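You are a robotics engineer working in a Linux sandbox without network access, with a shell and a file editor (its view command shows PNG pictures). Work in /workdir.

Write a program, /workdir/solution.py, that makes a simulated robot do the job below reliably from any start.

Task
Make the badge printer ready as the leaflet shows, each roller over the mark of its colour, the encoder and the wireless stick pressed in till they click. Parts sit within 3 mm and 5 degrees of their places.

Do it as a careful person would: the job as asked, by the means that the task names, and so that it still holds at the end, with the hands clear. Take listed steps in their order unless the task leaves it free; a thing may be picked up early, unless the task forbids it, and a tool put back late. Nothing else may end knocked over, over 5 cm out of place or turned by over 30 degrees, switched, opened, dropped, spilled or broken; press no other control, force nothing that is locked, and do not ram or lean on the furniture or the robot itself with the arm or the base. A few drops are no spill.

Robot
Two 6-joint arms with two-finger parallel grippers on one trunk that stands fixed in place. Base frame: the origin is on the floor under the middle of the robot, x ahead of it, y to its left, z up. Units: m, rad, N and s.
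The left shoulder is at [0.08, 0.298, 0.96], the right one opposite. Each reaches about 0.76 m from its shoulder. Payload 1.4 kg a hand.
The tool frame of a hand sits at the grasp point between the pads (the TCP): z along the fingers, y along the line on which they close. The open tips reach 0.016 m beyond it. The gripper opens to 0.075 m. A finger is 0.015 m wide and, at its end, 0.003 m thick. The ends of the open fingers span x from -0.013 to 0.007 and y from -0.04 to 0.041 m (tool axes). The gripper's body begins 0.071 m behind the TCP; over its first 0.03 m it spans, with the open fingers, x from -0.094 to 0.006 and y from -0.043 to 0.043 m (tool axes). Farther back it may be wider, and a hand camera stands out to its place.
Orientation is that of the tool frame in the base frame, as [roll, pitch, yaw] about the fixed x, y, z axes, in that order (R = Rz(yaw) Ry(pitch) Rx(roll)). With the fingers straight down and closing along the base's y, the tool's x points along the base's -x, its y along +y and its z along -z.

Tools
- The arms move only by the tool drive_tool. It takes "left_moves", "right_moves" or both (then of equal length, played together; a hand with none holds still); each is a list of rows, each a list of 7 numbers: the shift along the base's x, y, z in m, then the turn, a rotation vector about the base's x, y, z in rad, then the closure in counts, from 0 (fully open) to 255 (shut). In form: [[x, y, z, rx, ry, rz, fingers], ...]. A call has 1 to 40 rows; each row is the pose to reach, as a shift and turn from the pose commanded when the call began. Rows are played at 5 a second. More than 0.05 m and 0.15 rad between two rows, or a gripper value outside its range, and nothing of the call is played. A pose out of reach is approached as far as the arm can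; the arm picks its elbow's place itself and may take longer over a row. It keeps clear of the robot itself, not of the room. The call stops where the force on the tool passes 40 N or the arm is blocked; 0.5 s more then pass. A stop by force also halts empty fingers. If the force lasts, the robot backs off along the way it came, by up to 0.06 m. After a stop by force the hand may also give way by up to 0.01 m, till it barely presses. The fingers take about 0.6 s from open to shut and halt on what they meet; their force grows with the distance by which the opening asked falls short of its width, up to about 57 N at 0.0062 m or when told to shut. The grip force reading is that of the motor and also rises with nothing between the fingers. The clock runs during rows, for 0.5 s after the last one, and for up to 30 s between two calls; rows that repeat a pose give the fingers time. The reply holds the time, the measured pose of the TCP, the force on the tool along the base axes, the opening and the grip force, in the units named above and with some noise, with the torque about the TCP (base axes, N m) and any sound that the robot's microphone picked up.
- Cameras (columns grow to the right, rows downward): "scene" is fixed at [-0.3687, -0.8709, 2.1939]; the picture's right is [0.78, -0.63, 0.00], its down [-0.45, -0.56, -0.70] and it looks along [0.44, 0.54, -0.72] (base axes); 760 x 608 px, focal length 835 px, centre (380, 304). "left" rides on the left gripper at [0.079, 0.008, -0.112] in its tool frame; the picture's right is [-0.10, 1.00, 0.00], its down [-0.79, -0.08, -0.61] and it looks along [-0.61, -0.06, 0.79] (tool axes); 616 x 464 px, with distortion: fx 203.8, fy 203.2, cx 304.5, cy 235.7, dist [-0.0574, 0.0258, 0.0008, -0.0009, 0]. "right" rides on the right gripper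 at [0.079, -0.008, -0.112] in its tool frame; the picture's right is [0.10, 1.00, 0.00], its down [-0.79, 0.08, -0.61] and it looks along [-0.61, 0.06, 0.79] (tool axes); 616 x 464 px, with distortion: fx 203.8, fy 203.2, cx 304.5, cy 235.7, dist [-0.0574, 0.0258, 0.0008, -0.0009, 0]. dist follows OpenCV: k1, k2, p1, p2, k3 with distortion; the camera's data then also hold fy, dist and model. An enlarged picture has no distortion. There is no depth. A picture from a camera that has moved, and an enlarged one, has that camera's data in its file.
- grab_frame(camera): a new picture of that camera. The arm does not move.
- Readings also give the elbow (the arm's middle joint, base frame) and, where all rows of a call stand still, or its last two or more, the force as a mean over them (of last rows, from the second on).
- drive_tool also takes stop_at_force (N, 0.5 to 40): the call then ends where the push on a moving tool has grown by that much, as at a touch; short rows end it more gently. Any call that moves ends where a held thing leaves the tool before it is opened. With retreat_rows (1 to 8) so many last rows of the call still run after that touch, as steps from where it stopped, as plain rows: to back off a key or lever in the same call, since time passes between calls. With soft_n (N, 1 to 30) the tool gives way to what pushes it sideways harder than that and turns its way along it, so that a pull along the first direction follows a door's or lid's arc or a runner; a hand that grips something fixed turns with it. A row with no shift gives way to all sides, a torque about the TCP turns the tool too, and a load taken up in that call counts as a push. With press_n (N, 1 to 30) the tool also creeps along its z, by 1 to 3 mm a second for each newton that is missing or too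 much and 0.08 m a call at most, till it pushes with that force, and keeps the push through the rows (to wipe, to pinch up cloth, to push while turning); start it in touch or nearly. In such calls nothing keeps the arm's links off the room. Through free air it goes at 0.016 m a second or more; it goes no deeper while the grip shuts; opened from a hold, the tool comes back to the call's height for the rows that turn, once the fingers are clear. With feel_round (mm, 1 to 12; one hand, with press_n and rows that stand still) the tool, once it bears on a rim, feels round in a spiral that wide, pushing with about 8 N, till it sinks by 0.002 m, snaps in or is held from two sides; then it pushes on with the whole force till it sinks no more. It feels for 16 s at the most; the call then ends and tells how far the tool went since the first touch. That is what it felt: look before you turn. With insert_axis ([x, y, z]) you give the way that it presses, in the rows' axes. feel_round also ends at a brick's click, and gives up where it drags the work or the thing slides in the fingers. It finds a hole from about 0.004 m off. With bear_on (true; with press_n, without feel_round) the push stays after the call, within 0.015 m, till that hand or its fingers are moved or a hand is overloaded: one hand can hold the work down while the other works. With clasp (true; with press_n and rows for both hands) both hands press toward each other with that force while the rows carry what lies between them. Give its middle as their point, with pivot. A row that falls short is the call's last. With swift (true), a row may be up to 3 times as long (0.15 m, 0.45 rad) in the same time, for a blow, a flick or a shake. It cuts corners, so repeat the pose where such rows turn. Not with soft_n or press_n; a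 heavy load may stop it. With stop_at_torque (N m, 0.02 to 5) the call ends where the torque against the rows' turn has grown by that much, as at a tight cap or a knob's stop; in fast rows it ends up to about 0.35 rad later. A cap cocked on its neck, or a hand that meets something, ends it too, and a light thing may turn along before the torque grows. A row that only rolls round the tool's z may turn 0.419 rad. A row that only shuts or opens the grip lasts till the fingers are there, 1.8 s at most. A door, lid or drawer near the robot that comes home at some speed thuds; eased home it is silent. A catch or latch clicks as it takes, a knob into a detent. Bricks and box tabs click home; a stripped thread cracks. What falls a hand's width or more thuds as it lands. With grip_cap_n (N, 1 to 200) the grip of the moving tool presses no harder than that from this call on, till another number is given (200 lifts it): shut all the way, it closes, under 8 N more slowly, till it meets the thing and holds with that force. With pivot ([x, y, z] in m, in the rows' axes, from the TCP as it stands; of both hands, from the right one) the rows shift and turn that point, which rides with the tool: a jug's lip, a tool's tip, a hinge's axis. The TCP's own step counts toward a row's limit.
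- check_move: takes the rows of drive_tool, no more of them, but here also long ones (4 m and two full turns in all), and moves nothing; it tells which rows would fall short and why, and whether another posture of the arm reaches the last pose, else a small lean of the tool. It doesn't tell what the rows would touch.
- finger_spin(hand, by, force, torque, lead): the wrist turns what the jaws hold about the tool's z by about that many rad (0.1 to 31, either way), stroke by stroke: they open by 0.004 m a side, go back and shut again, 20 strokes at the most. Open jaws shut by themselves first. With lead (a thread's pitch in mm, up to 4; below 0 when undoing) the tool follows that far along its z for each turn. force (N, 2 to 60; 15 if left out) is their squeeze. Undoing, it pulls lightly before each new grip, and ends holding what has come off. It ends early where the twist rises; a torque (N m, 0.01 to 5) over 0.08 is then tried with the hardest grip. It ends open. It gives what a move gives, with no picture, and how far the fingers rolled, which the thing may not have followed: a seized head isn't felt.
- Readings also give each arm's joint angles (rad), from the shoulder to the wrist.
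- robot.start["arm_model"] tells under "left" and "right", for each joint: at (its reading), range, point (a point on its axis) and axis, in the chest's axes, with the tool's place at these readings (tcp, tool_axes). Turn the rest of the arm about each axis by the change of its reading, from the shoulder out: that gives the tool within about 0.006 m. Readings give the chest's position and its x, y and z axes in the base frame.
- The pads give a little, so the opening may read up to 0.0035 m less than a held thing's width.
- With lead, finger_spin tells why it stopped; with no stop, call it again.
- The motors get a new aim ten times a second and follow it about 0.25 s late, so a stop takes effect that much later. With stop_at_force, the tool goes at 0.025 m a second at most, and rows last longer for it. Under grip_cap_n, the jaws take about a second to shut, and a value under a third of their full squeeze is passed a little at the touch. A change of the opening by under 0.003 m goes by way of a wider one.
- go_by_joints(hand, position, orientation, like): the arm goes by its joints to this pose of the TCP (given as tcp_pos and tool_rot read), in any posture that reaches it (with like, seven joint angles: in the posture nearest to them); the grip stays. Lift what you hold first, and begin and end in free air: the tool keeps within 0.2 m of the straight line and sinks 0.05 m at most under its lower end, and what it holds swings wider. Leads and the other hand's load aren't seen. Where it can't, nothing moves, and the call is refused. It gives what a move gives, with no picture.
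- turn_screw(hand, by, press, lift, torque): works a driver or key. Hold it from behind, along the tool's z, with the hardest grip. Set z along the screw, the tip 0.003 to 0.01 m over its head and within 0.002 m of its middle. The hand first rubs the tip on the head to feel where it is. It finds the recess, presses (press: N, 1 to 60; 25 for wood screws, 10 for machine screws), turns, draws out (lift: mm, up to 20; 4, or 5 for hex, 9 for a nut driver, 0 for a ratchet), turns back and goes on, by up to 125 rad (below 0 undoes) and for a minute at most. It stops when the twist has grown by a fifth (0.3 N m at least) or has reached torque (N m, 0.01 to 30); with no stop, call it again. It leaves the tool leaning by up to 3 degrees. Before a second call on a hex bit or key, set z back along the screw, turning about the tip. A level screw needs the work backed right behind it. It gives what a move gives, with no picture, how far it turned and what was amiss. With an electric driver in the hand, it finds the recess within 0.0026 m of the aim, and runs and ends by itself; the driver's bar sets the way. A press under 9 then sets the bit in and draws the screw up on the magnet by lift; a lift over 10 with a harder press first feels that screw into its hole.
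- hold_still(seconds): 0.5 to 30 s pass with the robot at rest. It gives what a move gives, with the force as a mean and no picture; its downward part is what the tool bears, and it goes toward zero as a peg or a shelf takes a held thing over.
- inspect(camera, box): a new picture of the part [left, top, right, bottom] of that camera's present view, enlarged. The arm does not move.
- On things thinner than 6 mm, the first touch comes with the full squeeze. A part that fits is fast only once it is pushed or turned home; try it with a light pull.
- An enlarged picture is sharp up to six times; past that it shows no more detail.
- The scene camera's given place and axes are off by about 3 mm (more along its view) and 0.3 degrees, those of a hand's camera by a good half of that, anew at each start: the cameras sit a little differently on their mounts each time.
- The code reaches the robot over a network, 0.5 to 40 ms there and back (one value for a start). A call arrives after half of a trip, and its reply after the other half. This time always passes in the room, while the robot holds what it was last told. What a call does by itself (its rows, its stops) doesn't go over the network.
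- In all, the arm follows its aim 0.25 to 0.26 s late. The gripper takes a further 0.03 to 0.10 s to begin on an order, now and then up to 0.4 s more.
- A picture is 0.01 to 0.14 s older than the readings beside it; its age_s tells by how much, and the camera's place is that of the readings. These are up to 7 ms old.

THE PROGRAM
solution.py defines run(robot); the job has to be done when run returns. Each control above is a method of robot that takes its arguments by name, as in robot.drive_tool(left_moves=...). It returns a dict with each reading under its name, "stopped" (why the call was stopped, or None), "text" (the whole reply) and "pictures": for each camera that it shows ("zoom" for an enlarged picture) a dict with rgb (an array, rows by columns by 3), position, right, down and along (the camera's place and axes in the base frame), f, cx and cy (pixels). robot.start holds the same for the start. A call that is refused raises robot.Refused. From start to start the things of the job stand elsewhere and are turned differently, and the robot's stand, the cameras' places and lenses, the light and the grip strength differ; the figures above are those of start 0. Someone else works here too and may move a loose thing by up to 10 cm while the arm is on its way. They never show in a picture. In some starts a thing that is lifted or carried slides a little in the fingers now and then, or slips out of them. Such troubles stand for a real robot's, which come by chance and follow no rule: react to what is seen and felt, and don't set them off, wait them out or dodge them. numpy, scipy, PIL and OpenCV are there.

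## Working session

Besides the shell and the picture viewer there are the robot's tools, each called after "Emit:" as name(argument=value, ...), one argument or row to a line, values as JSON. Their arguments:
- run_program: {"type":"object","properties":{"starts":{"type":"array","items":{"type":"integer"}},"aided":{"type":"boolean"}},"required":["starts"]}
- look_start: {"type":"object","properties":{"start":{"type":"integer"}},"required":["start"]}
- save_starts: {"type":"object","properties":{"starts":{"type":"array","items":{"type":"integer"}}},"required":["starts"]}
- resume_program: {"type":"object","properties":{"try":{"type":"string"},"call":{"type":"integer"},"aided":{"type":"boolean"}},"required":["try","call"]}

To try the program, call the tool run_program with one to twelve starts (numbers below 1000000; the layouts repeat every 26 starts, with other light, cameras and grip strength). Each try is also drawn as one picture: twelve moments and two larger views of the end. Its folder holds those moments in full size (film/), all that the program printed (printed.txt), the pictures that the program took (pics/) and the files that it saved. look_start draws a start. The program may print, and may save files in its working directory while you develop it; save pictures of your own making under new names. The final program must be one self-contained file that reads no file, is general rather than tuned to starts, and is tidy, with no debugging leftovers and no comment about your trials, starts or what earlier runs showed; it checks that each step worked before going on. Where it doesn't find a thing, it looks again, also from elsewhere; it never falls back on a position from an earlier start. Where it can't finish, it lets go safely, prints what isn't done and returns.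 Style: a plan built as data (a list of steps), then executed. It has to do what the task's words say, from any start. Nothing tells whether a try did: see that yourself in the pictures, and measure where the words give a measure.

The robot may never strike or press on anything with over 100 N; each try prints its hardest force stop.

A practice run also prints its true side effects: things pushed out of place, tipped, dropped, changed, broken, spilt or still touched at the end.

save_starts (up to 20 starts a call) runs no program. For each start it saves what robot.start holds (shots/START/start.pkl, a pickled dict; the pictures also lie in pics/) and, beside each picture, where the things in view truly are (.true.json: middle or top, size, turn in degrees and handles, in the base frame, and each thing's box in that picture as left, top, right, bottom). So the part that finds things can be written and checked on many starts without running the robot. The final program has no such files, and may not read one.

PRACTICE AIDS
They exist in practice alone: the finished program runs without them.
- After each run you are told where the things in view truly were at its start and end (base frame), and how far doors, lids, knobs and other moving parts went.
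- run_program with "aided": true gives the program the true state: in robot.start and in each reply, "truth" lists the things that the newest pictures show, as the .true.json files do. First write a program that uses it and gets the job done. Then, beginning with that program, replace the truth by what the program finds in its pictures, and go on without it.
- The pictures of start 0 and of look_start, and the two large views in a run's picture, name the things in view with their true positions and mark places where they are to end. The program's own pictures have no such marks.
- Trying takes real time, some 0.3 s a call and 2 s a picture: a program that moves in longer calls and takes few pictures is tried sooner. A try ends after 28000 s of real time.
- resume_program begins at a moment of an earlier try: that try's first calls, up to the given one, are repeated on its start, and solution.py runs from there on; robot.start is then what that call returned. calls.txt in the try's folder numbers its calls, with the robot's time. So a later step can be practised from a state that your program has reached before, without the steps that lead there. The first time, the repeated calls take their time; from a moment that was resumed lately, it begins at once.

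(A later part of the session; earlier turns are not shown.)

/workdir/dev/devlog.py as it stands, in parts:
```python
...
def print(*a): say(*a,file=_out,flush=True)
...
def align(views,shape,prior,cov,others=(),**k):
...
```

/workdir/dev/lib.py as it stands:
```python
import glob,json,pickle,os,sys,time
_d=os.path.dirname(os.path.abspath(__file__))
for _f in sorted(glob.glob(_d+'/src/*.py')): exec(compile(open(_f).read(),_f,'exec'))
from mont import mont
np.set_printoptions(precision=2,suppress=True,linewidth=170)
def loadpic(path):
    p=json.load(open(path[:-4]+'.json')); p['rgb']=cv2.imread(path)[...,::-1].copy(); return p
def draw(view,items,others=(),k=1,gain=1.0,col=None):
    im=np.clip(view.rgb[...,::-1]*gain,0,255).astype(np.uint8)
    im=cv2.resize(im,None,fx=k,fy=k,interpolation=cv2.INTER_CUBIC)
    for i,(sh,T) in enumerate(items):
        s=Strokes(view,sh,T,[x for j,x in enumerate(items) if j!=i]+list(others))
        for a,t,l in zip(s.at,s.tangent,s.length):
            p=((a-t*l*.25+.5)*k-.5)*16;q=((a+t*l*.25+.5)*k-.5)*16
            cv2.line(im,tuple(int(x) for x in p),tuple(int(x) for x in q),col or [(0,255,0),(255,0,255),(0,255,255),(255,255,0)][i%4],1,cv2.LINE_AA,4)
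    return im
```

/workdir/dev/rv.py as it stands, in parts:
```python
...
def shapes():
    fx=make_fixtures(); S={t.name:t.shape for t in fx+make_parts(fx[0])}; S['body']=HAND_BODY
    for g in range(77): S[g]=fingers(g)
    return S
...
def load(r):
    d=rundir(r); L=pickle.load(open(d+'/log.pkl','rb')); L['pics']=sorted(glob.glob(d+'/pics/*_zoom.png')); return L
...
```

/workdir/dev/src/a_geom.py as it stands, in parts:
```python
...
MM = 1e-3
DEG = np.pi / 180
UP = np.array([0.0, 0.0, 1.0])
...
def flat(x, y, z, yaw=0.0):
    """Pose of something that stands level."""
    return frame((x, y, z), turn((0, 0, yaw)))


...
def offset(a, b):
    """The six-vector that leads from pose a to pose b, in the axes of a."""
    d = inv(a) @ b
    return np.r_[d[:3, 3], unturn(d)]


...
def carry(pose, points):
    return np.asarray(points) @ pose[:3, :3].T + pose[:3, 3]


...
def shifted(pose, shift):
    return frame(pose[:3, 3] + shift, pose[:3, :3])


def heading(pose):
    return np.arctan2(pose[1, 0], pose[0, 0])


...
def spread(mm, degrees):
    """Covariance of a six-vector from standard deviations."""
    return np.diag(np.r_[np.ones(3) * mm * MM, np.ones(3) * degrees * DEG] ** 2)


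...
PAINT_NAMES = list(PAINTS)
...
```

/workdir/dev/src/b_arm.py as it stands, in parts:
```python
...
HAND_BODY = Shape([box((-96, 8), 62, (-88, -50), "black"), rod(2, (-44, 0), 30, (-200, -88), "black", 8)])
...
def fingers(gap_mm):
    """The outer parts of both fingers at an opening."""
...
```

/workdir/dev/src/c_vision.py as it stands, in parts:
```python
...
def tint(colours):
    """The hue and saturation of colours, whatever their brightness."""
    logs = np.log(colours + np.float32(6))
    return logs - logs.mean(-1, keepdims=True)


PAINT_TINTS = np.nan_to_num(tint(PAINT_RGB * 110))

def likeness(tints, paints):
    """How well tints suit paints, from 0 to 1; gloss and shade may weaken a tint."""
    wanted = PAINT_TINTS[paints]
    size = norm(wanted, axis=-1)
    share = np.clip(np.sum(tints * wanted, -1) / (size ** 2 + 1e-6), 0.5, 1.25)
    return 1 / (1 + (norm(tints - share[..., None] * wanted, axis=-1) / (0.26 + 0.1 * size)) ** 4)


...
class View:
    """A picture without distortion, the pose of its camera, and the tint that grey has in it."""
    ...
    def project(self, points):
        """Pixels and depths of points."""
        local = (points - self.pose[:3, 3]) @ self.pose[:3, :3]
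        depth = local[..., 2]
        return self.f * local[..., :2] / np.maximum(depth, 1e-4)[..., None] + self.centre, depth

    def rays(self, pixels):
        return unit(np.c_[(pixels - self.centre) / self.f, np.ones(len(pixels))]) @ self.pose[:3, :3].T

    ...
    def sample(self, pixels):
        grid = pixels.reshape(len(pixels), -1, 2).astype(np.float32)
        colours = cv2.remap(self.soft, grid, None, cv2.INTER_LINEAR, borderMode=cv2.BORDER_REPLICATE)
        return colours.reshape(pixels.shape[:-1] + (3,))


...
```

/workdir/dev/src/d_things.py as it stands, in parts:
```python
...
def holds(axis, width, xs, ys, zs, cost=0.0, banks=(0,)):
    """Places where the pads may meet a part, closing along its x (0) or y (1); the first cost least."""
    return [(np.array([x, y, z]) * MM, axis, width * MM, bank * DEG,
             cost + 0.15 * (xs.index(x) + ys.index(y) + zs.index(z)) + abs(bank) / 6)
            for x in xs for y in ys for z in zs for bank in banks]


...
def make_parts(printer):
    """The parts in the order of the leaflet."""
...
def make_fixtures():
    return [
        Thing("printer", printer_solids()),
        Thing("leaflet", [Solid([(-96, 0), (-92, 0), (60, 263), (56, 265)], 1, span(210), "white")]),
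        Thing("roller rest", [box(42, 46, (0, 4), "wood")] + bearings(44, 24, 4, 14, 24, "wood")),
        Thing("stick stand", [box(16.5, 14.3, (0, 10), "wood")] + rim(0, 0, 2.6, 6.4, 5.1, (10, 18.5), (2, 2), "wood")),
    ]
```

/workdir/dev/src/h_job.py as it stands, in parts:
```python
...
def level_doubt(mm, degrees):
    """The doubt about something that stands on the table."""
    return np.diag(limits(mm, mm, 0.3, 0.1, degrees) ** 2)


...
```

View /workdir/dev/ov.png

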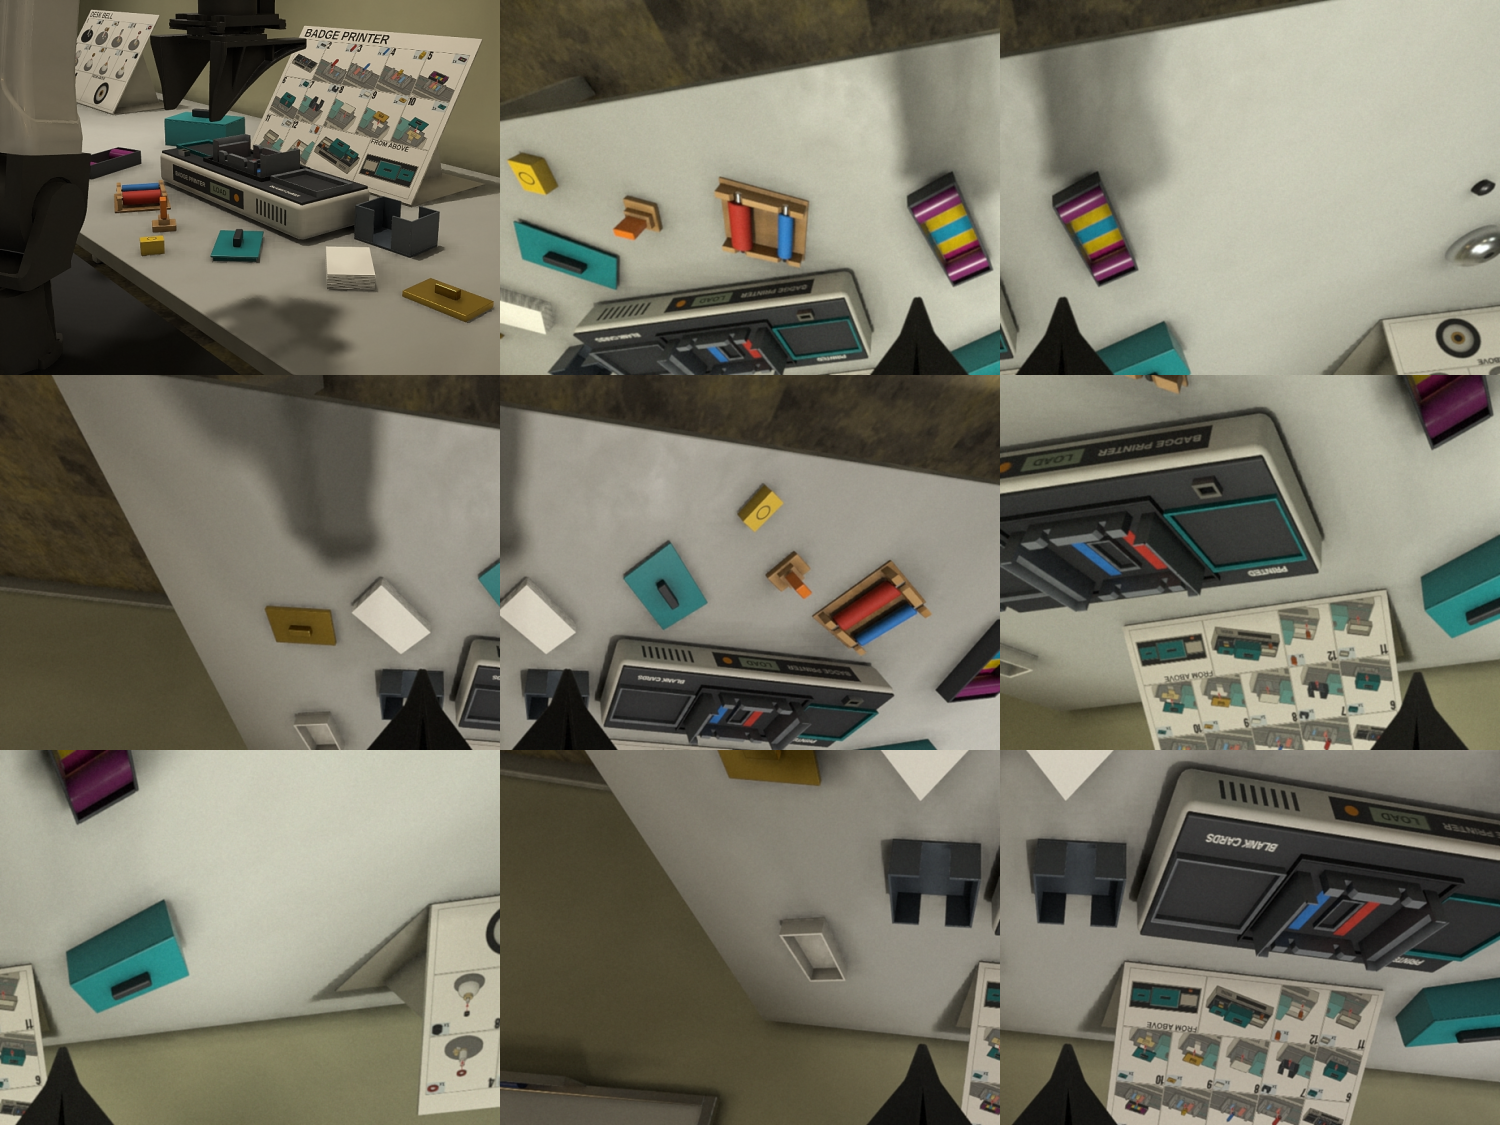

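```bash
cd /workdir/dev; cat > src/g_find.py <<'E'


# ---------------------------------------------------------------- finding things

CELL, CELLS = 1.5 * MM, 440


def rectangles(view, height, half, paint, covered=(), count=4):
    """The likeliest poses of a level rectangle of some paint at some height, outside some shapes."""
    colours = cv2.GaussianBlur(view.soft, (0, 0), 0.9)
    like = likeness(tint(colours) - view.grey, PAINT_NAMES.index(paint)).astype(np.float32)
    for shape, pose in covered:
        pixels, depth = view.project(carry(pose, shape.corners))
        if np.sum(depth > 0.03) > 2:
            cv2.fillConvexPoly(like, cv2.convexHull(pixels[depth > 0.03].astype(np.int32)), 0)
    like[[0, -1]] = like[:, [0, -1]] = 0
    layers = np.dstack([np.log(colours + 6), like])
    eye, along = view.pose[:3, 3], view.pose[:3, 2]
    middle = eye + along * (eye[2] - height) / max(-along[2], 0.6)
    lens = np.array([[view.f, 0, view.centre[0]], [0, view.f, view.centre[1]], [0, 0, 1]])
    grid = np.array([[CELL, 0, -CELL * CELLS / 2], [0, CELL, -CELL * CELLS / 2], [0, 0, 0], [0, 0, 1]])
    sides = np.round(np.array(half) / CELL).astype(int)
    slack, found = 3 + 2 * (sides.max() > 22), []
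    for yaw in np.linspace(0, np.pi / 2, 9 + sides.max() // 5, endpoint=False):
        plane = flat(*middle[:2], height, yaw) @ grid
        top = cv2.warpPerspective(layers, lens @ (inv(view.pose) @ plane)[:3], (CELLS, CELLS),
                                  flags=cv2.INTER_LINEAR | cv2.WARP_INVERSE_MAP, borderMode=cv2.BORDER_REPLICATE)
        across, down = (cv2.transform(cv2.Sobel(top, -1, *order) ** 2, np.array([[1.0, 1, 1, 0]])) for order in ((1, 0), (0, 1)))
        upright = cv2.dilate(across / (across + 8 * down + 0.12), np.ones((1, slack)))
        level = cv2.dilate(down / (down + 8 * across + 0.12), np.ones((slack, 1)))
        for quarter, (a, b) in enumerate((sides, sides[::-1])):
            walls, floors = cv2.blur(upright, (1, 2 * b - 1)) + 0.1, cv2.blur(level, (2 * a - 1, 1)) + 0.1
            score = np.roll(walls, a, 1) * np.roll(walls, -a, 1) * np.roll(floors, b, 0) * np.roll(floors, -b, 0)
            score = np.sqrt(score) * cv2.blur(top[..., 3], (2 * a - 1, 2 * b - 1)) ** 2
            for _ in range(count):
                _, best, _, (u, v) = cv2.minMaxLoc(score)
                cv2.circle(score, (u, v), int(min(a, b)), 0, -1)
                found.append((best, flat(*(plane @ (u, v, 1))[:3], yaw + quarter * np.pi / 2)))
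    chosen = []
    for score, pose in sorted(found, key=lambda option: -option[0]):
        steps = [offset(other, pose) for _, other in chosen]
        if score > 0.02 and all(norm(step[:2]) > min(half) or abs(np.sin(step[5])) > 0.5 for step in steps):
            chosen.append((score, pose))
            if len(chosen) == count:
                break
    return chosen
E
cat > t34.py <<'E'
from sim import *
from rv import load
FACES={'feed roller':(.757,(28,11),'red'),'cleaning roller':(.757,(28,8),'blue'),'encoder':(.76,(15,9),'yellow'),'ribbon cassette':(.768,(29,65),'purple'),'hood':(.802,(43,73),'teal'),'hopper':(.792,(30,46.4),'slate'),
'card stack':(.76,(27,43),'white'),'card weight':(.748,(26,41),'gold'),'hopper lid':(.7485,(30,46.4),'teal'),'catcher':(.768,(30,48),'beige'),'wireless stick':(.788,(4.5,9),'orange'),'roller rest':(.744,(42,46),'wood'),'stick stand':(.75,(16.5,14.3),'wood'),'printer':(.802,(26,6),'red')}
for r in sys.argv[1:]:
    L=load(r); fx=make_fixtures(); TH={t.name:t for t in fx+make_parts(fx[0])}
    print(r)
    for name,(z,half,paint) in FACES.items():
        out=[]; t0=time.time(); true=L['poses'][name]@(flat(0,.026,0) if name=='printer' else np.eye(4))
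        for s in L['survey']:
            v=View(loadpic(L['pics'][s['n']-1]),s['cam'],s['grey'])
            cov=[(fingers(0),s['tool'])]+([(TH['printer'].shape,L['poses']['printer'])] if name!='printer' else [])
            c=rectangles(v,z,np.array(half)*MM,paint,cov)
            vis=v.holds(v.project(true[:3,3])[0],15)
            o=''
            for sc,p in c:
                d=offset(true,p); ok=norm(d[:2])<.012; yaw=(d[5]/DEG+90)%180-90
                o+=('*%.2f(%d,%d) '%(sc,norm(d[:2])/MM,yaw) if ok else '%.2f '%sc) if ok or sc>.1 else ''
            if o or vis: out.append(('V' if vis else '')+o)
        print('  %-15s %.1fs'%(name,time.time()-t0),'| '.join(out))
E
python t34.py 015_start5 015_start0
```

```text
015_start5
  feed roller     1.2s V*0.75(5,3) 0.54 0.27 0.27 | 0.25 0.11 0.10 | 0.10 | V*0.36(3,18) *0.28(9,18) 0.21 0.21 
  cleaning roller 1.2s V*0.60(6,3) 0.33 0.22 *0.19(6,11) | 0.31 0.21 0.16 0.15 | V0.38 0.33 0.28 0.26 | 0.32 0.22 0.20 0.20 | 0.56 0.30 0.21 0.20 | 0.37 0.35 0.30 0.28 | 0.36 0.36 0.29 0.29 
  encoder         1.0s V0.55 0.51 0.38 0.36 | 0.27 0.26 0.19 0.15 | 0.52 0.38 0.36 0.35 | V0.28 0.20 0.19 0.18 | 0.10 | 0.23 0.19 0.12 0.12 | 0.23 0.19 0.18 0.18 
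  ribbon cassette 1.5s V*0.32(1,0) | V*0.32(1,0) | *0.12(6,6) | *0.10(6,6) | 0.12 | 0.10 
  hood            1.4s V0.13 0.12 | V0.29 *0.11(3,2) 0.10 0.10 | V*0.99(2,-2) 0.47 0.41 0.38 | V0.11 
  hopper          1.4s V0.34 0.17 0.15 0.15 | 0.35 0.23 0.19 0.18 | V0.71 0.49 0.33 0.30 | V0.59 0.16 0.15 0.14 | 0.51 0.48 0.44 0.43 | 0.30 0.22 0.21 0.20 | V0.92 *0.80(1,1) 0.77 0.75 | V*0.81(1,1) 0.78 0.75 0.72 
  card stack      1.5s 0.18 0.17 0.14 0.13 | 0.19 0.16 0.15 0.15 | V*1.05(1,-3) 0.57 0.40 0.27 | V*1.00(1,-3) 0.21 0.16 0.16 | 0.50 0.50 0.46 0.46 | 0.32 0.30 0.23 0.23 | 1.05 0.63 0.50 0.49 | 0.51 0.51 0.51 0.43 
  card weight     1.5s 0.40 0.34 0.20 | V*1.06(2,3) 0.15 0.14 0.13 | *0.08(8,-15) 
  hopper lid      1.5s V0.18 | 0.34 0.28 0.19 0.18 | V*1.02(2,0) 0.11 0.10 | 0.40 0.32 0.32 0.31 | 0.69 0.53 0.39 0.34 | 0.22 0.19 0.15 0.14 | 0.49 0.24 0.22 0.19 
  catcher         1.5s 0.19 0.16 0.16 0.14 | 0.19 0.18 0.17 0.14 | V0.86 0.57 0.36 0.22 | 0.78 0.16 0.15 0.15 | 0.52 0.51 0.45 0.45 | 0.30 0.22 0.22 0.21 | V*1.04(0,0) 0.63 0.56 0.52 | 0.64 0.56 0.53 0.53 
  wireless stick  1.1s V0.65 0.57 0.55 0.51 | 0.19 0.18 0.16 0.15 | 0.32 0.31 0.31 0.29 | V*0.69(1,0) 0.45 *0.45(2,0) 0.44 | 0.24 0.22 0.22 0.21 | 0.25 0.23 0.22 0.21 | 0.25 0.20 0.20 0.20 
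  roller rest     1.4s V*0.40(2,1) *0.39(5,-88) 0.10 | 0.29 0.26 0.20 0.19 | V0.25 0.18 *0.08(11,13) | 0.33 0.33 0.30 0.28 | 0.20 0.16 0.16 0.15 | 0.39 0.25 0.22 0.20 | 0.24 0.22 0.22 0.21 
  stick stand     1.2s V0.51 0.47 0.44 0.42 | 0.18 0.17 0.15 0.14 | 0.28 0.27 0.26 0.24 | V0.24 *0.24(4,-70) 0.24 0.21 | 0.58 0.52 0.50 0.48 | 0.37 0.35 0.29 0.29 | 0.33 0.27 0.24 0.23 | 0.64 0.59 0.31 0.30 
  printer         1.2s V0.82 0.79 0.63 0.53 | 0.37 0.19 0.17 | 0.17 0.14 0.13 0.13 | V0.68 0.62 0.62 0.57 | V*0.50(5,0) 0.42 *0.40(11,0) *0.29(1,0) | V*0.67(4,0) 0.53 *0.35(1,0) *0.21(5,0) 
015_start0
  feed roller     1.3s V*0.30(2,0) 0.28 0.20 0.19 | *0.20(10,-21) *0.18(11,8) 0.15 0.14 
  cleaning roller 1.2s V*0.29(2,0) 0.24 0.22 *0.15(11,0) | V0.39 *0.29(2,0) 0.27 0.20 | 0.25 0.24 0.21 0.19 | 0.35 0.27 0.27 0.26 | 0.37 0.33 0.23 0.22 | 0.35 0.31 0.30 0.20 | 0.31 0.25 0.21 0.21 
  encoder         1.1s V*0.91(0,0) *0.44(7,-89) 0.40 *0.39(4,-89) | 0.30 0.23 0.21 0.19 | 0.49 0.49 0.47 0.43 | V0.18 0.17 0.14 0.14 | 0.21 0.19 0.19 0.18 | 0.24 0.22 0.21 0.19 
  ribbon cassette 1.7s V*0.13(2,-4) | 0.10 | 0.11 | 0.11 0.10 0.10 
  hood            1.6s V*0.93(2,-1) 0.42 0.23 0.22 | V| V*0.99(1,-1) 0.24 0.13 0.12 | 0.11 0.11 
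  hopper          1.4s V0.26 0.24 0.23 0.23 | 0.27 0.23 0.23 0.16 | V0.64 0.56 0.51 0.38 | V*0.76(0,-2) 0.56 0.53 0.45 | V0.52 0.51 0.48 0.45 | 0.34 0.33 0.30 0.26 | 1.02 0.44 0.31 0.30 | V1.02 *0.76(0,-2) 0.52 0.51 
  card stack      1.4s 0.29 0.29 0.27 0.25 | 0.31 0.24 0.24 0.21 | V*1.09(2,1) 0.40 0.37 0.36 | V*0.97(2,1) 0.56 0.48 0.42 | 0.49 0.49 0.48 0.44 | 0.37 0.36 0.31 0.30 | 1.09 0.65 0.41 0.32 | 1.07 0.66 0.47 0.45 
  card weight     1.3s V*1.06(1,2) 0.37 0.32 0.25 
  hopper lid      1.4s V0.19 0.17 0.15 | 0.57 0.36 0.33 0.31 | 0.21 0.13 0.11 | V0.49 *0.26(4,7) 0.25 0.22 | 0.24 0.20 0.19 0.15 | 0.59 0.38 0.37 0.27 | 0.47 0.25 0.24 0.16 
  catcher         1.4s V0.27 0.25 0.25 0.24 | 0.27 0.27 0.25 0.17 | V0.81 0.39 0.37 0.34 | V0.67 0.45 0.41 0.38 | 0.54 0.50 0.48 0.44 | 0.35 0.34 0.31 0.27 | V*1.12(1,0) 0.45 0.45 0.36 | V*1.12(1,0) 0.53 0.44 0.44 
  wireless stick  0.9s V*0.64(0,0) 0.61 0.60 0.59 | 0.47 0.45 0.40 0.31 | 0.45 0.39 0.39 0.35 | V0.21 0.21 *0.20(3,-35) *0.19(6,54) | 0.50 0.35 0.34 0.33 | 0.30 0.25 0.25 0.24 
  roller rest     1.3s V0.18 0.16 0.15 0.14 | V0.15 0.14 0.12 0.11 | 0.26 0.23 0.23 0.19 | 0.23 0.19 0.18 0.18 | 0.32 0.31 0.30 0.29 | 0.22 0.21 0.21 0.20 | 0.40 0.33 0.19 0.19 | 0.41 0.34 0.27 0.25 
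  stick stand     0.9s V*0.48(1,-2) *0.46(4,87) 0.37 0.35 | 0.37 0.34 0.20 0.18 | 0.39 0.36 0.35 0.30 | V0.64 0.56 0.36 0.36 | 0.55 0.53 0.47 0.46 | 0.32 0.31 0.30 0.27 | 0.25 0.22 0.22 0.21 | 0.72 0.64 0.33 0.29 
  printer         1.1s V0.80 0.73 0.69 *0.67(7,0) | 0.77 0.51 0.46 0.42 | 0.10 0.10 0.10 | V*0.25(7,-15) 0.22 *0.21(4,-15) *0.16(11,-15) | V*0.93(3,0) *0.66(9,0) *0.52(3,0) *0.33(8,0) | V0.12 0.12 0.11 0.10 
```

```bash
cd /workdir/dev; cat > t35.py <<'E'
from sim import *
from rv import load
L=load('015_start5')
for s in L['survey']:
    v=View(loadpic(L['pics'][s['n']-1]),s['cam'],s['grey'])
    for name,paint,z in (('encoder','yellow',.02),('hopper lid','teal',.008),('card weight','gold',.008),('roller rest','wood',.004),('feed roller','red',0),('cleaning roller','blue',0),('wireless stick','orange',.038),('stick stand','wood',.01),('hood','teal',.062),('catcher','beige',.002),('card stack','white',.02),('hopper','slate',0.01)):
        P=L['poses'][name]; px=v.project(carry(P,np.array([[0.0,0,z]]))+([[.015,0,0]] if name in('hopper lid','card weight','hood') else [[0.012,0,0]] if name=='stick stand' else 0))[0]
        if v.holds(px,5)[0]:
            c=v.sample(px[None])[0,0]; t=tint(c)-v.grey; print(s['n'],name,c.round(),t,PAINT_TINTS[PAINT_NAMES.index(paint)],'%.2f'%likeness(t,PAINT_NAMES.index(paint)))
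E
python t35.py
```

```text
4 encoder [225. 187.  34.] [ 0.61  0.43 -1.04] [ 0.52  0.34 -0.86] 1.00
4 hopper lid [21. 28. 25.] [-0.17  0.09  0.09] [-0.73  0.34  0.39] 0.83
4 roller rest [147. 114.  71.] [ 0.27  0.03 -0.31] [ 0.32  0.03 -0.34] 1.00
4 feed roller [191.  62.  49.] [ 0.74 -0.32 -0.42] [ 0.8  -0.36 -0.45] 1.00
4 cleaning roller [ 56. 130. 196.] [-0.69  0.1   0.6 ] [-0.68  0.04  0.64] 1.00
4 wireless stick [239. 128.  31.] [ 0.79  0.19 -0.98] [ 0.85  0.19 -1.04] 1.00
4 stick stand [148. 115.  72.] [ 0.27  0.03 -0.31] [ 0.32  0.03 -0.34] 1.00
4 hopper [39. 40. 37.] [-0.03 -0.01  0.04] [-0.1  -0.01  0.11] 1.00
8 card weight [89. 69. 21.] [ 0.44  0.24 -0.68] [ 0.49  0.26 -0.75] 1.00
8 catcher [157. 150. 134.] [ 0.01  0.   -0.02] [ 0.02  0.01 -0.03] 1.00
8 card stack [214. 206. 190.] [-0.   -0.    0.01] [0. 0. 0.] 1.00
8 hopper [21. 20. 18.] [ 0.01 -0.01 -0.  ] [-0.1  -0.01  0.11] 0.99
9 encoder [204. 168.  61.] [ 0.39  0.24 -0.63] [ 0.52  0.34 -0.86] 1.00
9 hopper lid [ 49. 102. 101.] [-0.5   0.21  0.29] [-0.73  0.34  0.39] 1.00
9 roller rest [172.  61.  51.] [ 0.65 -0.29 -0.36] [ 0.32  0.03 -0.34] 0.22
9 feed roller [150.  47.  35.] [ 0.75 -0.3  -0.45] [ 0.8  -0.36 -0.45] 1.00
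9 cleaning roller [ 37.  81. 125.] [-0.66  0.08  0.58] [-0.68  0.04  0.64] 1.00
9 wireless stick [210. 113.  37.] [ 0.68  0.12 -0.81] [ 0.85  0.19 -1.04] 1.00
9 stick stand [133. 100.  66.] [ 0.26  0.02 -0.28] [ 0.32  0.03 -0.34] 1.00
9 card stack [217. 210. 192.] [-0.   -0.    0.01] [0. 0. 0.] 1.00
9 hopper [24. 23. 18.] [ 0.02  0.03 -0.05] [-0.1  -0.01  0.11] 0.96
10 hood [28. 35. 34.] [-0.15  0.04  0.12] [-0.73  0.34  0.39] 0.76
11 hood [28. 36. 33.] [-0.14  0.05  0.09] [-0.73  0.34  0.39] 0.72
12 card weight [83. 64. 19.] [ 0.45  0.24 -0.69] [ 0.49  0.26 -0.75] 1.00
12 catcher [156. 149. 134.] [ 0.01  0.   -0.01] [ 0.02  0.01 -0.03] 1.00
12 hopper [56. 60. 62.] [-0.1  -0.01  0.11] [-0.1  -0.01  0.11] 1.00
13 hood [17. 22. 22.] [-0.19  0.05  0.14] [-0.73  0.34  0.39] 0.87
13 hopper [56. 60. 62.] [-0.11 -0.01  0.12] [-0.1  -0.01  0.11] 1.00
```

```bash
cd /workdir/dev; cat > t35.py <<'E'
from sim import *
from rv import load
L=load('015_start5'); ims=[]
for s in (L['survey'][0],L['survey'][3]):
    v=View(loadpic(L['pics'][s['n']-1]),s['cam'],s['grey'])
    print(L['poses']['encoder'][:3,3],heading(L['poses']['encoder'])/DEG,v.pose[:3,3],v.pose[:3,2])
    c=rectangles(v,.76,np.array((15,9))*MM,'yellow',count=8)
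    im=v.rgb[...,::-1].copy()
    for sc,p in c+[(0,shifted(L['poses']['encoder'],UP*.02))]:
        px=v.project(carry(p,np.array([[15,9,0],[15,-9,0],[-15,-9,0],[-15,9,0]])*MM))[0]; cv2.polylines(im,[px.astype(np.int32)],True,(0,255,0) if sc else (255,0,255)); print('%.2f'%sc,p[:3,3])
    ims.append(im)
cv2.imwrite('ov.png',np.hstack(ims))
E
python t35.py
```

```text
[0.35 0.04 0.74] -25.071529608948993 [0.25 0.43 1.12] [ 0.76 -0.06 -0.65]
0.55 [0.46 0.23 0.76]
0.51 [0.43 0.25 0.76]
0.38 [0.45 0.23 0.76]
0.36 [0.44 0.24 0.76]
0.36 [0.45 0.24 0.76]
0.36 [0.45 0.46 0.76]
0.33 [0.42 0.28 0.76]
0.30 [0.42 0.29 0.76]
0.00 [0.35 0.04 0.76]
[0.35 0.04 0.74] -25.071529608948993 [ 0.25 -0.15  1.11] [ 0.77  0.07 -0.64]
0.28 [0.4  0.11 0.76]
0.20 [0.43 0.18 0.76]
0.19 [0.43 0.18 0.76]
0.18 [0.4  0.1  0.76]
0.17 [0.45 0.23 0.76]
0.16 [0.35 0.03 0.76]
0.16 [0.39 0.09 0.76]
0.15 [0.4  0.1  0.76]
0.00 [0.35 0.04 0.76]
```

View /workdir/dev/ov.png

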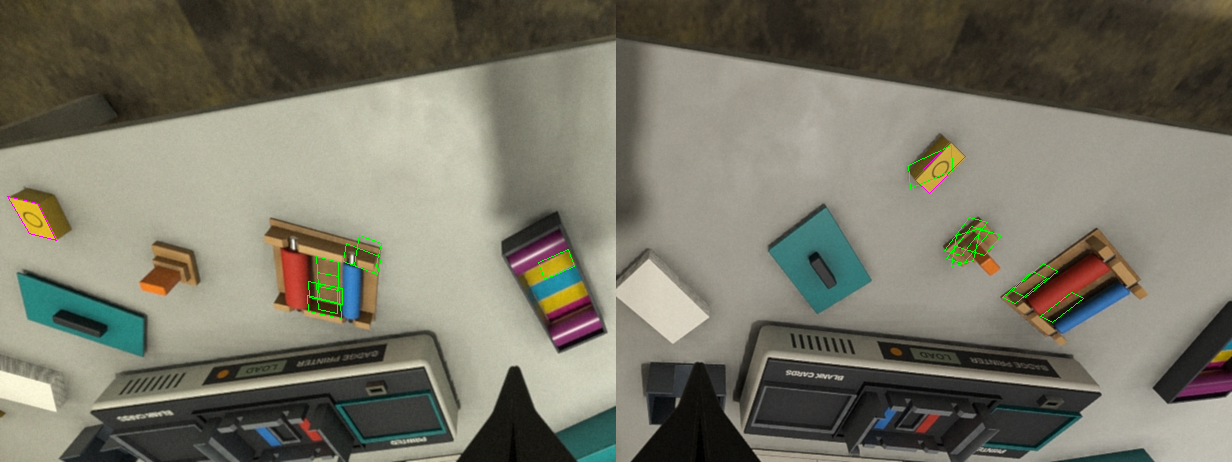

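```bash
cd /workdir/dev; python - <<'E'
p='src/c_vision.py'; s=open(p).read()
s=s.replace('''def likeness(tints, paints):''','''def likeness(tints, paints, lenience=1.0):''').replace('0.5, 1.25)\n    return 1 / (1 + (norm(tints - share[..., None] * wanted, axis=-1) / (0.26 + 0.1 * size)) ** 4)','0.5, 1.25)\n    return 1 / (1 + (norm(tints - share[..., None] * wanted, axis=-1) / (0.26 + 0.1 * size) / lenience) ** 4)')
open(p,'w').write(s)
p='src/g_find.py'; s=open(p).read()
s=s.replace('PAINT_NAMES.index(paint)).astype','PAINT_NAMES.index(paint), 0.55).astype')
s=s.replace('eye, along = view.pose[:3, 3], view.pose[:3, 2]','eye, along = view.pose[:3, 3], view.rays(view.size[None] / 2)[0]')
open(p,'w').write(s)
E
python t34.py 015_start5 015_start0 011_start1 | cut -c1-250
```

```text
015_start5
  feed roller     1.2s V*0.73(6,3) *0.20(5,-3) 0.15 0.15 | V*0.73(4,3) *0.54(7,3) 0.40 0.14 
  cleaning roller 1.2s V*0.59(6,3) *0.17(6,11) *0.12(8,11) *0.06(6,-26) | V*0.80(2,3) *0.62(5,-3) *0.22(9,-3) *0.21(10,3) | 0.13 
  encoder         1.1s V*0.93(2,0) *0.40(9,-81) 0.39 0.37 | 0.14 0.13 | 0.51 0.36 0.35 0.34 | V*1.00(0,0) *0.51(6,-89) *0.44(6,-89) *0.42(11,0) | 0.28 0.26 0.14 0.14 | 0.26 0.19 0.17 0.16 
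  ribbon cassette 1.6s V*0.18(1,0) | V*0.18(0,0) | *0.05(6,6) 
  hood            1.6s V0.12 0.11 | V0.26 *0.10(4,2) | V*0.89(1,-2) 0.45 0.37 0.33 | V0.37 *0.33(4,2) 0.32 0.30 
  hopper          1.3s V0.34 0.18 0.17 0.16 | 0.33 0.26 0.26 0.21 | V0.66 0.32 0.31 0.24 | V0.54 0.19 0.16 0.15 | 0.29 0.26 0.25 0.24 | 0.17 0.17 0.16 0.15 | V*0.80(1,1) 0.77 0.74 0.73 | V*0.81(1,1) 0.77 0.75 0.71 
  card stack      1.2s *0.35(7,15) 0.28 0.24 0.19 | 0.33 0.28 0.26 0.26 | V*1.04(0,2) 0.39 0.32 0.28 | V*1.01(1,-3) 0.20 0.18 0.16 | 0.37 0.37 0.36 0.36 | 0.33 0.33 0.25 0.25 | 1.02 0.64 0.38 0.23 | 0.40 0.33 0.32 0.31 
  card weight     1.3s 0.23 0.21 0.11 | V*1.04(1,3) 0.23 0.22 0.21 | 0.14 0.10 | *0.05(4,-3) | 0.10 
  hopper lid      1.4s V*0.92(2,0) | 0.32 0.27 0.18 0.18 | V*0.95(1,0) | 0.37 0.32 0.30 0.18 | 0.68 0.52 0.36 0.34 | 0.32 0.25 0.20 0.13 
  catcher         1.3s 0.43 0.26 0.21 0.19 | 0.43 0.28 0.28 0.26 | V0.85 0.43 0.35 *0.32(1,0) | 0.78 0.16 0.15 0.15 | 0.50 0.42 0.41 0.39 | 0.37 0.32 0.30 0.26 | V*1.04(1,0) 0.52 0.37 0.25 | 0.43 0.37 0.36 0.36 
  wireless stick  1.1s V0.66 *0.54(2,0) 0.42 0.41 | 0.23 0.22 0.21 0.20 | V*0.67(0,0) 0.46 0.43 0.43 | 0.16 0.13 0.13 0.13 | 0.22 0.16 0.16 0.13 | 0.25 0.19 0.18 0.18 
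  roller rest     1.4s V*0.33(2,1) *0.33(5,-88) 0.11 | 0.44 0.43 0.34 0.34 | V*0.32(4,1) *0.26(7,-88) | 0.15 0.14 | 0.18 0.18 | 0.15 0.11 
  stick stand     1.1s V*0.59(7,85) *0.51(9,-4) 0.48 0.46 | 0.23 0.17 0.17 0.17 | 0.57 0.55 0.49 0.42 | V*0.44(2,3) 0.43 *0.41(3,-86) 0.37 | 0.25 0.24 0.24 0.23 | 0.21 0.21 0.20 0.19 | 0.19 0.19 0.18 0.13 | 0.18 0.17 0.17 0.17 
  printer         1.0s V0.79 0.67 0.39 *0.31(7,0) | 0.13 | V0.80 0.79 0.51 0.39 | V*0.43(5,0) *0.31(11,0) 0.30 *0.25(1,0) | V*0.61(4,0) *0.47(10,0) *0.31(1,0) *0.24(10,0) 
015_start0
  feed roller     1.1s V*0.82(1,0) *0.20(10,-6) *0.17(11,8) 0.12 | *0.32(2,0) 0.15 
  cleaning roller 1.1s V*0.58(2,0) *0.21(9,0) *0.17(11,0) *0.11(8,-14) | V*0.63(1,0) *0.21(9,0) *0.07(11,23) | 0.10 
  encoder         1.0s V*0.90(1,0) *0.39(8,-89) *0.37(5,-89) *0.29(10,0) | 0.13 0.11 0.11 | 0.50 0.49 0.47 0.38 | V*0.90(0,0) 0.30 0.29 *0.29(10,0) | 0.14 0.13 0.12 0.10 | 0.30 0.22 0.20 0.19 
  ribbon cassette 1.4s V*0.25(1,1) 
  hood            1.4s *0.06(4,-6) | V*0.85(2,-1) 0.40 0.20 0.18 | V| *0.02(3,3) | V*0.93(2,-1) 0.21 
  hopper          1.3s V0.34 0.25 0.19 0.19 | 0.21 0.17 0.17 0.13 | V0.58 0.55 0.47 0.35 | V*0.76(0,-2) 0.51 0.48 0.44 | V*0.43(2,-2) 0.37 0.34 0.29 | 0.36 0.29 0.22 0.22 | 0.76 0.35 0.26 0.24 | V0.76 *0.74(1,3) 0.51 0.46 
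  card stack      1.3s 0.28 0.28 0.26 0.25 | 0.30 0.24 0.23 0.20 | V*1.09(1,1) 0.41 0.32 0.27 | V*0.97(2,1) 0.40 0.38 0.27 | 0.46 0.39 0.38 0.37 | 0.47 0.43 0.41 0.36 | 1.10 0.60 0.40 0.30 | 1.08 0.65 0.45 0.41 
  card weight     1.3s 0.13 0.12 | 0.12 | V*1.01(1,2) 0.15 0.13 *0.13(8,-29) 
  hopper lid      1.3s V*0.93(0,1) 0.33 0.20 0.14 | 0.57 0.33 0.31 0.30 | V*0.96(1,1) 0.14 | 0.19 0.13 0.13 0.11 | 0.59 0.36 0.36 0.26 | 0.31 0.13 
  catcher         1.3s V0.26 0.25 0.24 0.24 | 0.27 0.26 0.24 0.17 | V0.78 0.38 0.25 0.23 | V0.66 0.34 0.31 0.27 | 0.52 0.48 0.42 0.40 | 0.50 0.46 0.43 0.36 | V*1.11(0,0) 0.46 0.44 0.35 | V*1.12(0,0) 0.53 0.51 0.42 
  wireless stick  1.0s V*0.61(0,0) 0.55 0.42 0.35 | 0.29 0.26 0.17 0.16 | 0.28 0.24 0.24 0.19 | V*0.69(2,0) 0.41 0.36 *0.32(7,36) | 0.22 0.19 0.18 0.17 | 0.26 0.23 0.21 0.21 
  roller rest     1.1s V*0.33(2,1) *0.24(5,-89) *0.08(9,61) | V0.17 0.15 | 0.42 0.42 0.41 0.34 | 0.13 0.13 | 0.10 
  stick stand     0.9s V0.46 *0.43(1,-2) *0.40(3,87) 0.37 | 0.43 0.35 0.33 0.29 | 0.38 0.36 0.34 0.32 | V*0.63(8,-84) *0.57(8,5) *0.17(4,63) *0.15(8,-51) | 0.24 0.20 0.18 0.18 | 0.20 0.18 0.13 0.13 | 0.11 0.10 | 0.20 0.19 0.19 0.18 
  printer         1.1s V0.79 0.60 *0.59(5,0) 0.50 | 0.71 0.35 0.22 0.17 | V*0.43(7,0) *0.25(1,0) 0.24 0.22 | V*0.89(2,0) *0.62(9,0) *0.43(3,0) *0.34(7,0) | V*0.06(4,0) 
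011_start1Traceback (most recent call last):
  File "/workdir/dev/t34.py", line 9, in <module>
    out=[]; t0=time.time(); true=L['poses'][name]@(flat(0,.026,0) if name=='printer' else np.eye(4))
                                 ~^^^^^^^^^
KeyError: 'poses'
```

```bash
cd /workdir/dev; cat > t36.py <<'E'
from sim import *
from rv import load
FACES={'feed roller':(.757,(28,11),'red'),'cleaning roller':(.757,(28,8),'blue'),'encoder':(.76,(15,9),'yellow'),'ribbon cassette':(.768,(29,65),'purple'),'hood':(.802,(43,73),'teal'),'hopper':(.792,(30,46.4),'slate'),
'card stack':(.76,(27,43),'white'),'card weight':(.748,(26,41),'gold'),'hopper lid':(.7485,(30,46.4),'teal'),'catcher':(.768,(30,48),'beige'),'wireless stick':(.788,(4.5,9),'orange'),'roller rest':(.744,(42,46),'wood'),'stick stand':(.75,(16.5,14.3),'wood')}
for r in sys.argv[1:]:
    L=load(r); fx=make_fixtures(); TH={t.name:t for t in fx+make_parts(fx[0])}
    print(r)
    for name,(z,half,paint) in FACES.items():
        good=[];bad=[]; true=L['poses'][name]
        for s in L['survey']:
            v=View(loadpic(L['pics'][s['n']-1]),s['cam'],s['grey'])
            cov=[(fingers(0),s['tool']),(HAND_BODY,s['tool']),(TH['printer'].shape,L['poses']['printer'])]
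            if 'roller' in name or 'stick' in name: cov2=[(TH[n].shape,L['poses'][n]) for n in ('feed roller','cleaning roller','wireless stick') if n!=name and name in('roller rest','stick stand')]
            else: cov2=[]
            for sc,p in rectangles(v,z,np.array(half)*MM,paint,[cov[0],cov[2]]):
                p=shifted(p,UP*(true[2,3]-z)); f=align([v],TH[name].shape,p,level_doubt(4,6)+spread(1.5,.3),cov+cov2)
                d=offset(true,f.pose); ok=norm(d[:2])<.005 and abs(np.sin(d[5]))<.15
                who=min(L['poses'],key=lambda n:norm(L['poses'][n][:2,3]-f.pose[:2,3]))
                (good if ok else bad).append((f.quality*f.count/(f.count+3),'%.2f/%d%s'%(f.quality,f.count,'' if ok else ':'+who.split()[-1][:4]+'%d'%(norm(L['poses'][who][:2,3]-f.pose[:2,3])/MM)),sc))
        print('  %-15s'%name,' '.join(x[1] for x in sorted(good)[::-1][:3]),' || ',' '.join(x[1]+'(%.1f)'%x[2] for x in sorted(bad)[::-1][:4]))
E
python t36.py 015_start5 015_start0 015_start9 012_start2 | cut -c1-250
```

```text
015_start5
  feed roller     0.28/5 0.25/4 0.25/4  ||  0.32/6:roll7(0.5) 0.25/4:rest5(0.4) 0.25/4:roll9(0.1) 0.24/4:roll20(0.1)
  cleaning roller 0.41/7 0.39/7  ||  0.42/5:cass9(0.0) 0.32/5:roll8(0.2) 0.42/3:hood66(0.1) 0.34/4:hood65(0.0)
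  encoder         0.82/14 0.69/10 0.60/8  ||  0.37/7:enco8(0.4) 0.32/4:weig22(0.3) 0.31/3:enco7(0.5) 0.29/3:weig31(0.3)
  ribbon cassette 0.64/76 0.64/76 0.60/25  ||  0.28/16:cass9(0.1) 0.23/26:cass36(0.0) 0.21/29:cass36(0.0) 0.18/13:cass54(0.1)
  hood            0.87/22 0.84/24 0.73/36  ||  0.39/15:hood42(0.3) 0.37/13:hood46(0.3) 0.21/6:hood104(0.4) 0.17/11:stic37(0.0)
  hopper          0.80/69 0.79/68  ||  0.40/19:leaf210(0.2) 0.22/11:leaf188(0.3) 0.19/17:hopp37(0.8) 0.18/17:hopp36(0.8)
  card stack      0.70/16 0.67/17  ||  0.43/6:stac5(0.3) 0.32/13:cass152(0.3) 0.31/12:cass152(0.2) 0.34/7:leaf60(0.4)
  card weight     0.82/15 0.78/21  ||  0.43/14:rest1(0.1) 0.30/9:roll13(0.2) 0.27/7:rest18(0.1) 0.27/7:roll4(0.2)
  hopper lid      0.70/31 0.65/23  ||  0.52/19:lid31(0.1) 0.44/12:hood28(0.5) 0.41/16:lid21(0.1) 0.40/10:hood32(0.3)
  catcher         0.67/40 0.70/24  ||  0.40/18:leaf209(0.5) 0.37/22:catc24(0.4) 0.36/22:catc24(0.3) 0.36/17:leaf137(0.4)
  wireless stick  0.70/5 0.63/6  ||  0.42/3:stic18(0.4) 0.42/2:weig10(0.2) 0.31/2:enco17(0.4) 0.29/2:enco17(0.5)
  roller rest     0.76/60 0.69/53  ||  0.31/20:rest6(0.3) 0.30/16:cass219(0.0) 0.27/19:stic162(0.1) 0.25/26:weig230(0.2)
  stick stand     0.78/24 0.76/20  ||  0.40/12:stan3(0.6) 0.40/12:stic5(0.4) 0.32/5:leaf211(0.2) 0.31/5:hood237(0.2)
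015_start0
  feed roller     0.63/16 0.63/16 0.65/7  ||  0.43/11:roll10(0.2) 0.17/3:roll13(0.1) 0.14/2:roll12(0.1) 0.10/2:rest7(0.1)
  cleaning roller 0.37/8 0.36/8  ||  0.33/4:hopp68(0.0) 0.28/6:lid43(0.1) 0.29/6:hood63(0.1) 0.29/4:hopp55(0.0)
  encoder         0.87/13 0.83/12 0.79/8  ||  0.45/5:weig5(0.5) 0.36/4:cass19(0.1) 0.32/4:enco8(0.4) 0.27/3:enco6(0.4)
  ribbon cassette 0.55/76  ||  0.24/35:cass26(0.0) 0.18/24:cass52(0.0)
  hood            0.84/59 0.85/41 0.73/18  ||  0.36/8:hood42(0.0) 0.25/17:hood42(0.1) 0.24/11:hood42(0.2) 0.17/15:hood34(0.2)
  hopper          0.71/47 0.64/62 0.66/29  ||  0.46/26:hopp6(0.6) 0.36/36:catc20(0.8) 0.34/35:catc25(0.8) 0.34/32:catc9(0.2)
  card stack      0.71/18 0.73/16  ||  0.50/15:catc3(1.1) 0.50/14:catc3(1.1) 0.44/14:catc14(0.6) 0.41/10:catc24(0.4)
  card weight     0.79/28  ||  0.46/15:rest10(0.1) 0.39/18:rest10(0.1) 0.37/14:weig29(0.1) 0.36/14:rest16(0.0)
  hopper lid      0.76/38 0.49/27  ||  0.38/16:hood67(0.4) 0.35/14:hood26(0.3) 0.34/9:hood97(0.3) 0.31/13:hood90(0.4)
  catcher         0.67/55 0.65/52  ||  0.57/43:catc20(0.4) 0.41/25:catc29(0.3) 0.41/20:leaf109(0.5) 0.38/20:leaf210(0.5)
  wireless stick  0.58/6 0.58/4  ||  0.49/4:stic4(0.3) 0.43/2:rest15(0.3) 0.42/2:rest16(0.4) 0.42/2:rest12(0.2)
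  roller rest     0.65/61  ||  0.29/26:roll4(0.2) 0.26/27:roll22(0.1) 0.26/22:rest8(0.2) 0.21/23:weig217(0.1)
  stick stand     0.79/22 0.69/18  ||  0.42/13:stic4(0.6) 0.33/10:stic1(0.2) 0.32/6:leaf201(0.1) 0.29/9:stan3(0.4)
015_start9
  feed roller     0.36/7 0.34/6  ||  0.30/6:roll6(0.4) 0.27/5:roll9(0.2) 0.26/5:roll10(0.5) 0.25/5:roll11(0.2)
  cleaning roller 0.41/7 0.39/7 0.37/6  ||  0.39/5:hood62(0.0) 0.33/6:lid43(0.1) 0.32/5:hood56(0.0) 0.32/4:lid27(0.1)
  encoder         0.88/14 0.83/13  ||  0.37/5:enco8(0.4) 0.35/5:enco8(0.5) 0.33/5:weig4(0.3) 0.31/4:enco7(0.5)
  ribbon cassette 0.65/94 0.65/93  ||  0.26/32:cass27(0.0) 0.24/37:cass26(0.0) 0.23/36:cass33(0.0) 0.19/22:cass56(0.0)
  hood            0.85/27 0.73/52 0.66/35  ||  0.47/18:hood42(0.2) 0.40/17:hood42(0.2) 0.28/17:hood39(0.1) 0.28/16:hood42(0.1)
  hopper          0.79/98  ||  0.35/24:leaf164(0.4) 0.33/22:leaf164(0.4) 0.29/15:leaf125(0.4) 0.29/17:leaf126(0.4)
  card stack      0.80/21  ||  0.46/7:leaf97(0.5) 0.43/8:catc12(0.4) 0.42/7:leaf185(0.4) 0.41/6:leaf189(0.4)
  card weight     0.82/19 0.72/18  ||  0.46/10:weig222(0.1) 0.44/10:weig20(0.1) 0.40/13:rest7(0.2) 0.40/11:weig213(0.2)
  hopper lid      0.49/16 0.48/16  ||  0.57/11:hood23(0.2) 0.56/9:hood44(0.1) 0.54/10:hood23(0.2) 0.52/9:hood43(0.1)
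  catcher         0.78/48 0.75/35  ||  0.40/16:leaf132(0.6) 0.39/16:leaf132(0.6) 0.35/18:leaf105(0.5) 0.36/14:leaf174(0.5)
  wireless stick  0.68/6 0.58/4  ||  0.37/2:stic6(0.3) 0.37/2:weig29(0.2) 0.32/2:hood583(0.0) 0.34/2:weig23(0.4)
  roller rest     0.88/71 0.78/55  ||  0.35/26:rest5(0.3) 0.27/21:rest5(0.3) 0.27/11:leaf263(0.1) 0.25/14:leaf120(0.1)
  stick stand     0.83/20  ||  0.44/13:stic4(0.4) 0.33/11:stic14(0.5) 0.36/6:leaf246(0.2) 0.36/5:leaf245(0.2)
012_start2
  feed roller     0.42/7 0.41/7  ||  0.28/5:rest11(0.2) 0.26/4:roll11(0.2) 0.23/4:roll8(0.4) 0.17/2:roll10(0.2)
  cleaning roller 0.39/6 0.33/4  ||  0.38/6:roll5(0.7) 0.38/6:lid43(0.2) 0.39/5:hood77(0.0) 0.36/5:roll5(0.3)
  encoder         0.76/12 0.72/12 0.71/8  ||  0.38/4:enco7(0.2) 0.33/6:stic4(0.0) 0.40/3:cass19(0.6) 0.40/3:cass19(0.5)
  ribbon cassette 0.59/68 0.59/54  ||  0.23/25:cass28(0.0) 0.23/27:cass29(0.0) 0.21/23:cass20(0.1) 0.13/17:roll63(0.0)
  hood            0.84/41 0.77/39 0.73/29  ||  0.47/14:hood42(0.1) 0.45/10:hood42(0.1) 0.29/17:hood42(0.3) 0.30/13:hood34(0.2)
  hopper          0.72/74  ||  0.38/26:catc170(0.4) 0.37/20:catc180(0.4) 0.36/19:catc180(0.4) 0.28/30:catc19(0.8)
  card stack      0.82/21  ||  0.43/13:catc17(0.6) 0.40/11:catc5(1.1) 0.44/7:catc154(0.5) 0.44/7:catc154(0.5)
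  card weight     0.74/26  ||  0.34/9:roll5(0.2) 0.31/11:weig230(0.1) 0.31/9:rest13(0.1) 0.30/10:weig139(0.3)
  hopper lid      0.62/21 0.61/20  ||  0.39/11:lid29(0.1) 0.37/11:lid29(0.2) 0.38/8:hood101(0.3) 0.34/10:hood11(0.5)
  catcher         0.81/68 0.77/40  ||  0.45/19:catc209(0.5) 0.45/19:catc208(0.5) 0.35/18:catc201(0.5) 0.32/12:catc201(0.5)
  wireless stick  0.64/7 0.60/6 0.50/3  ||  0.47/4:stic17(0.5) 0.31/3:stic17(0.3) 0.26/1:hood585(0.0) 0.20/2:cass464(0.2)
  roller rest     0.82/56 0.71/51  ||  0.31/23:rest5(0.3) 0.28/18:rest5(0.3) 0.25/24:roll203(0.2) 0.26/15:catc154(0.1)
  stick stand       ||  0.45/7:catc314(0.2) 0.34/12:stan5(0.3) 0.34/6:catc310(0.2) 0.26/12:weig128(0.3)
```

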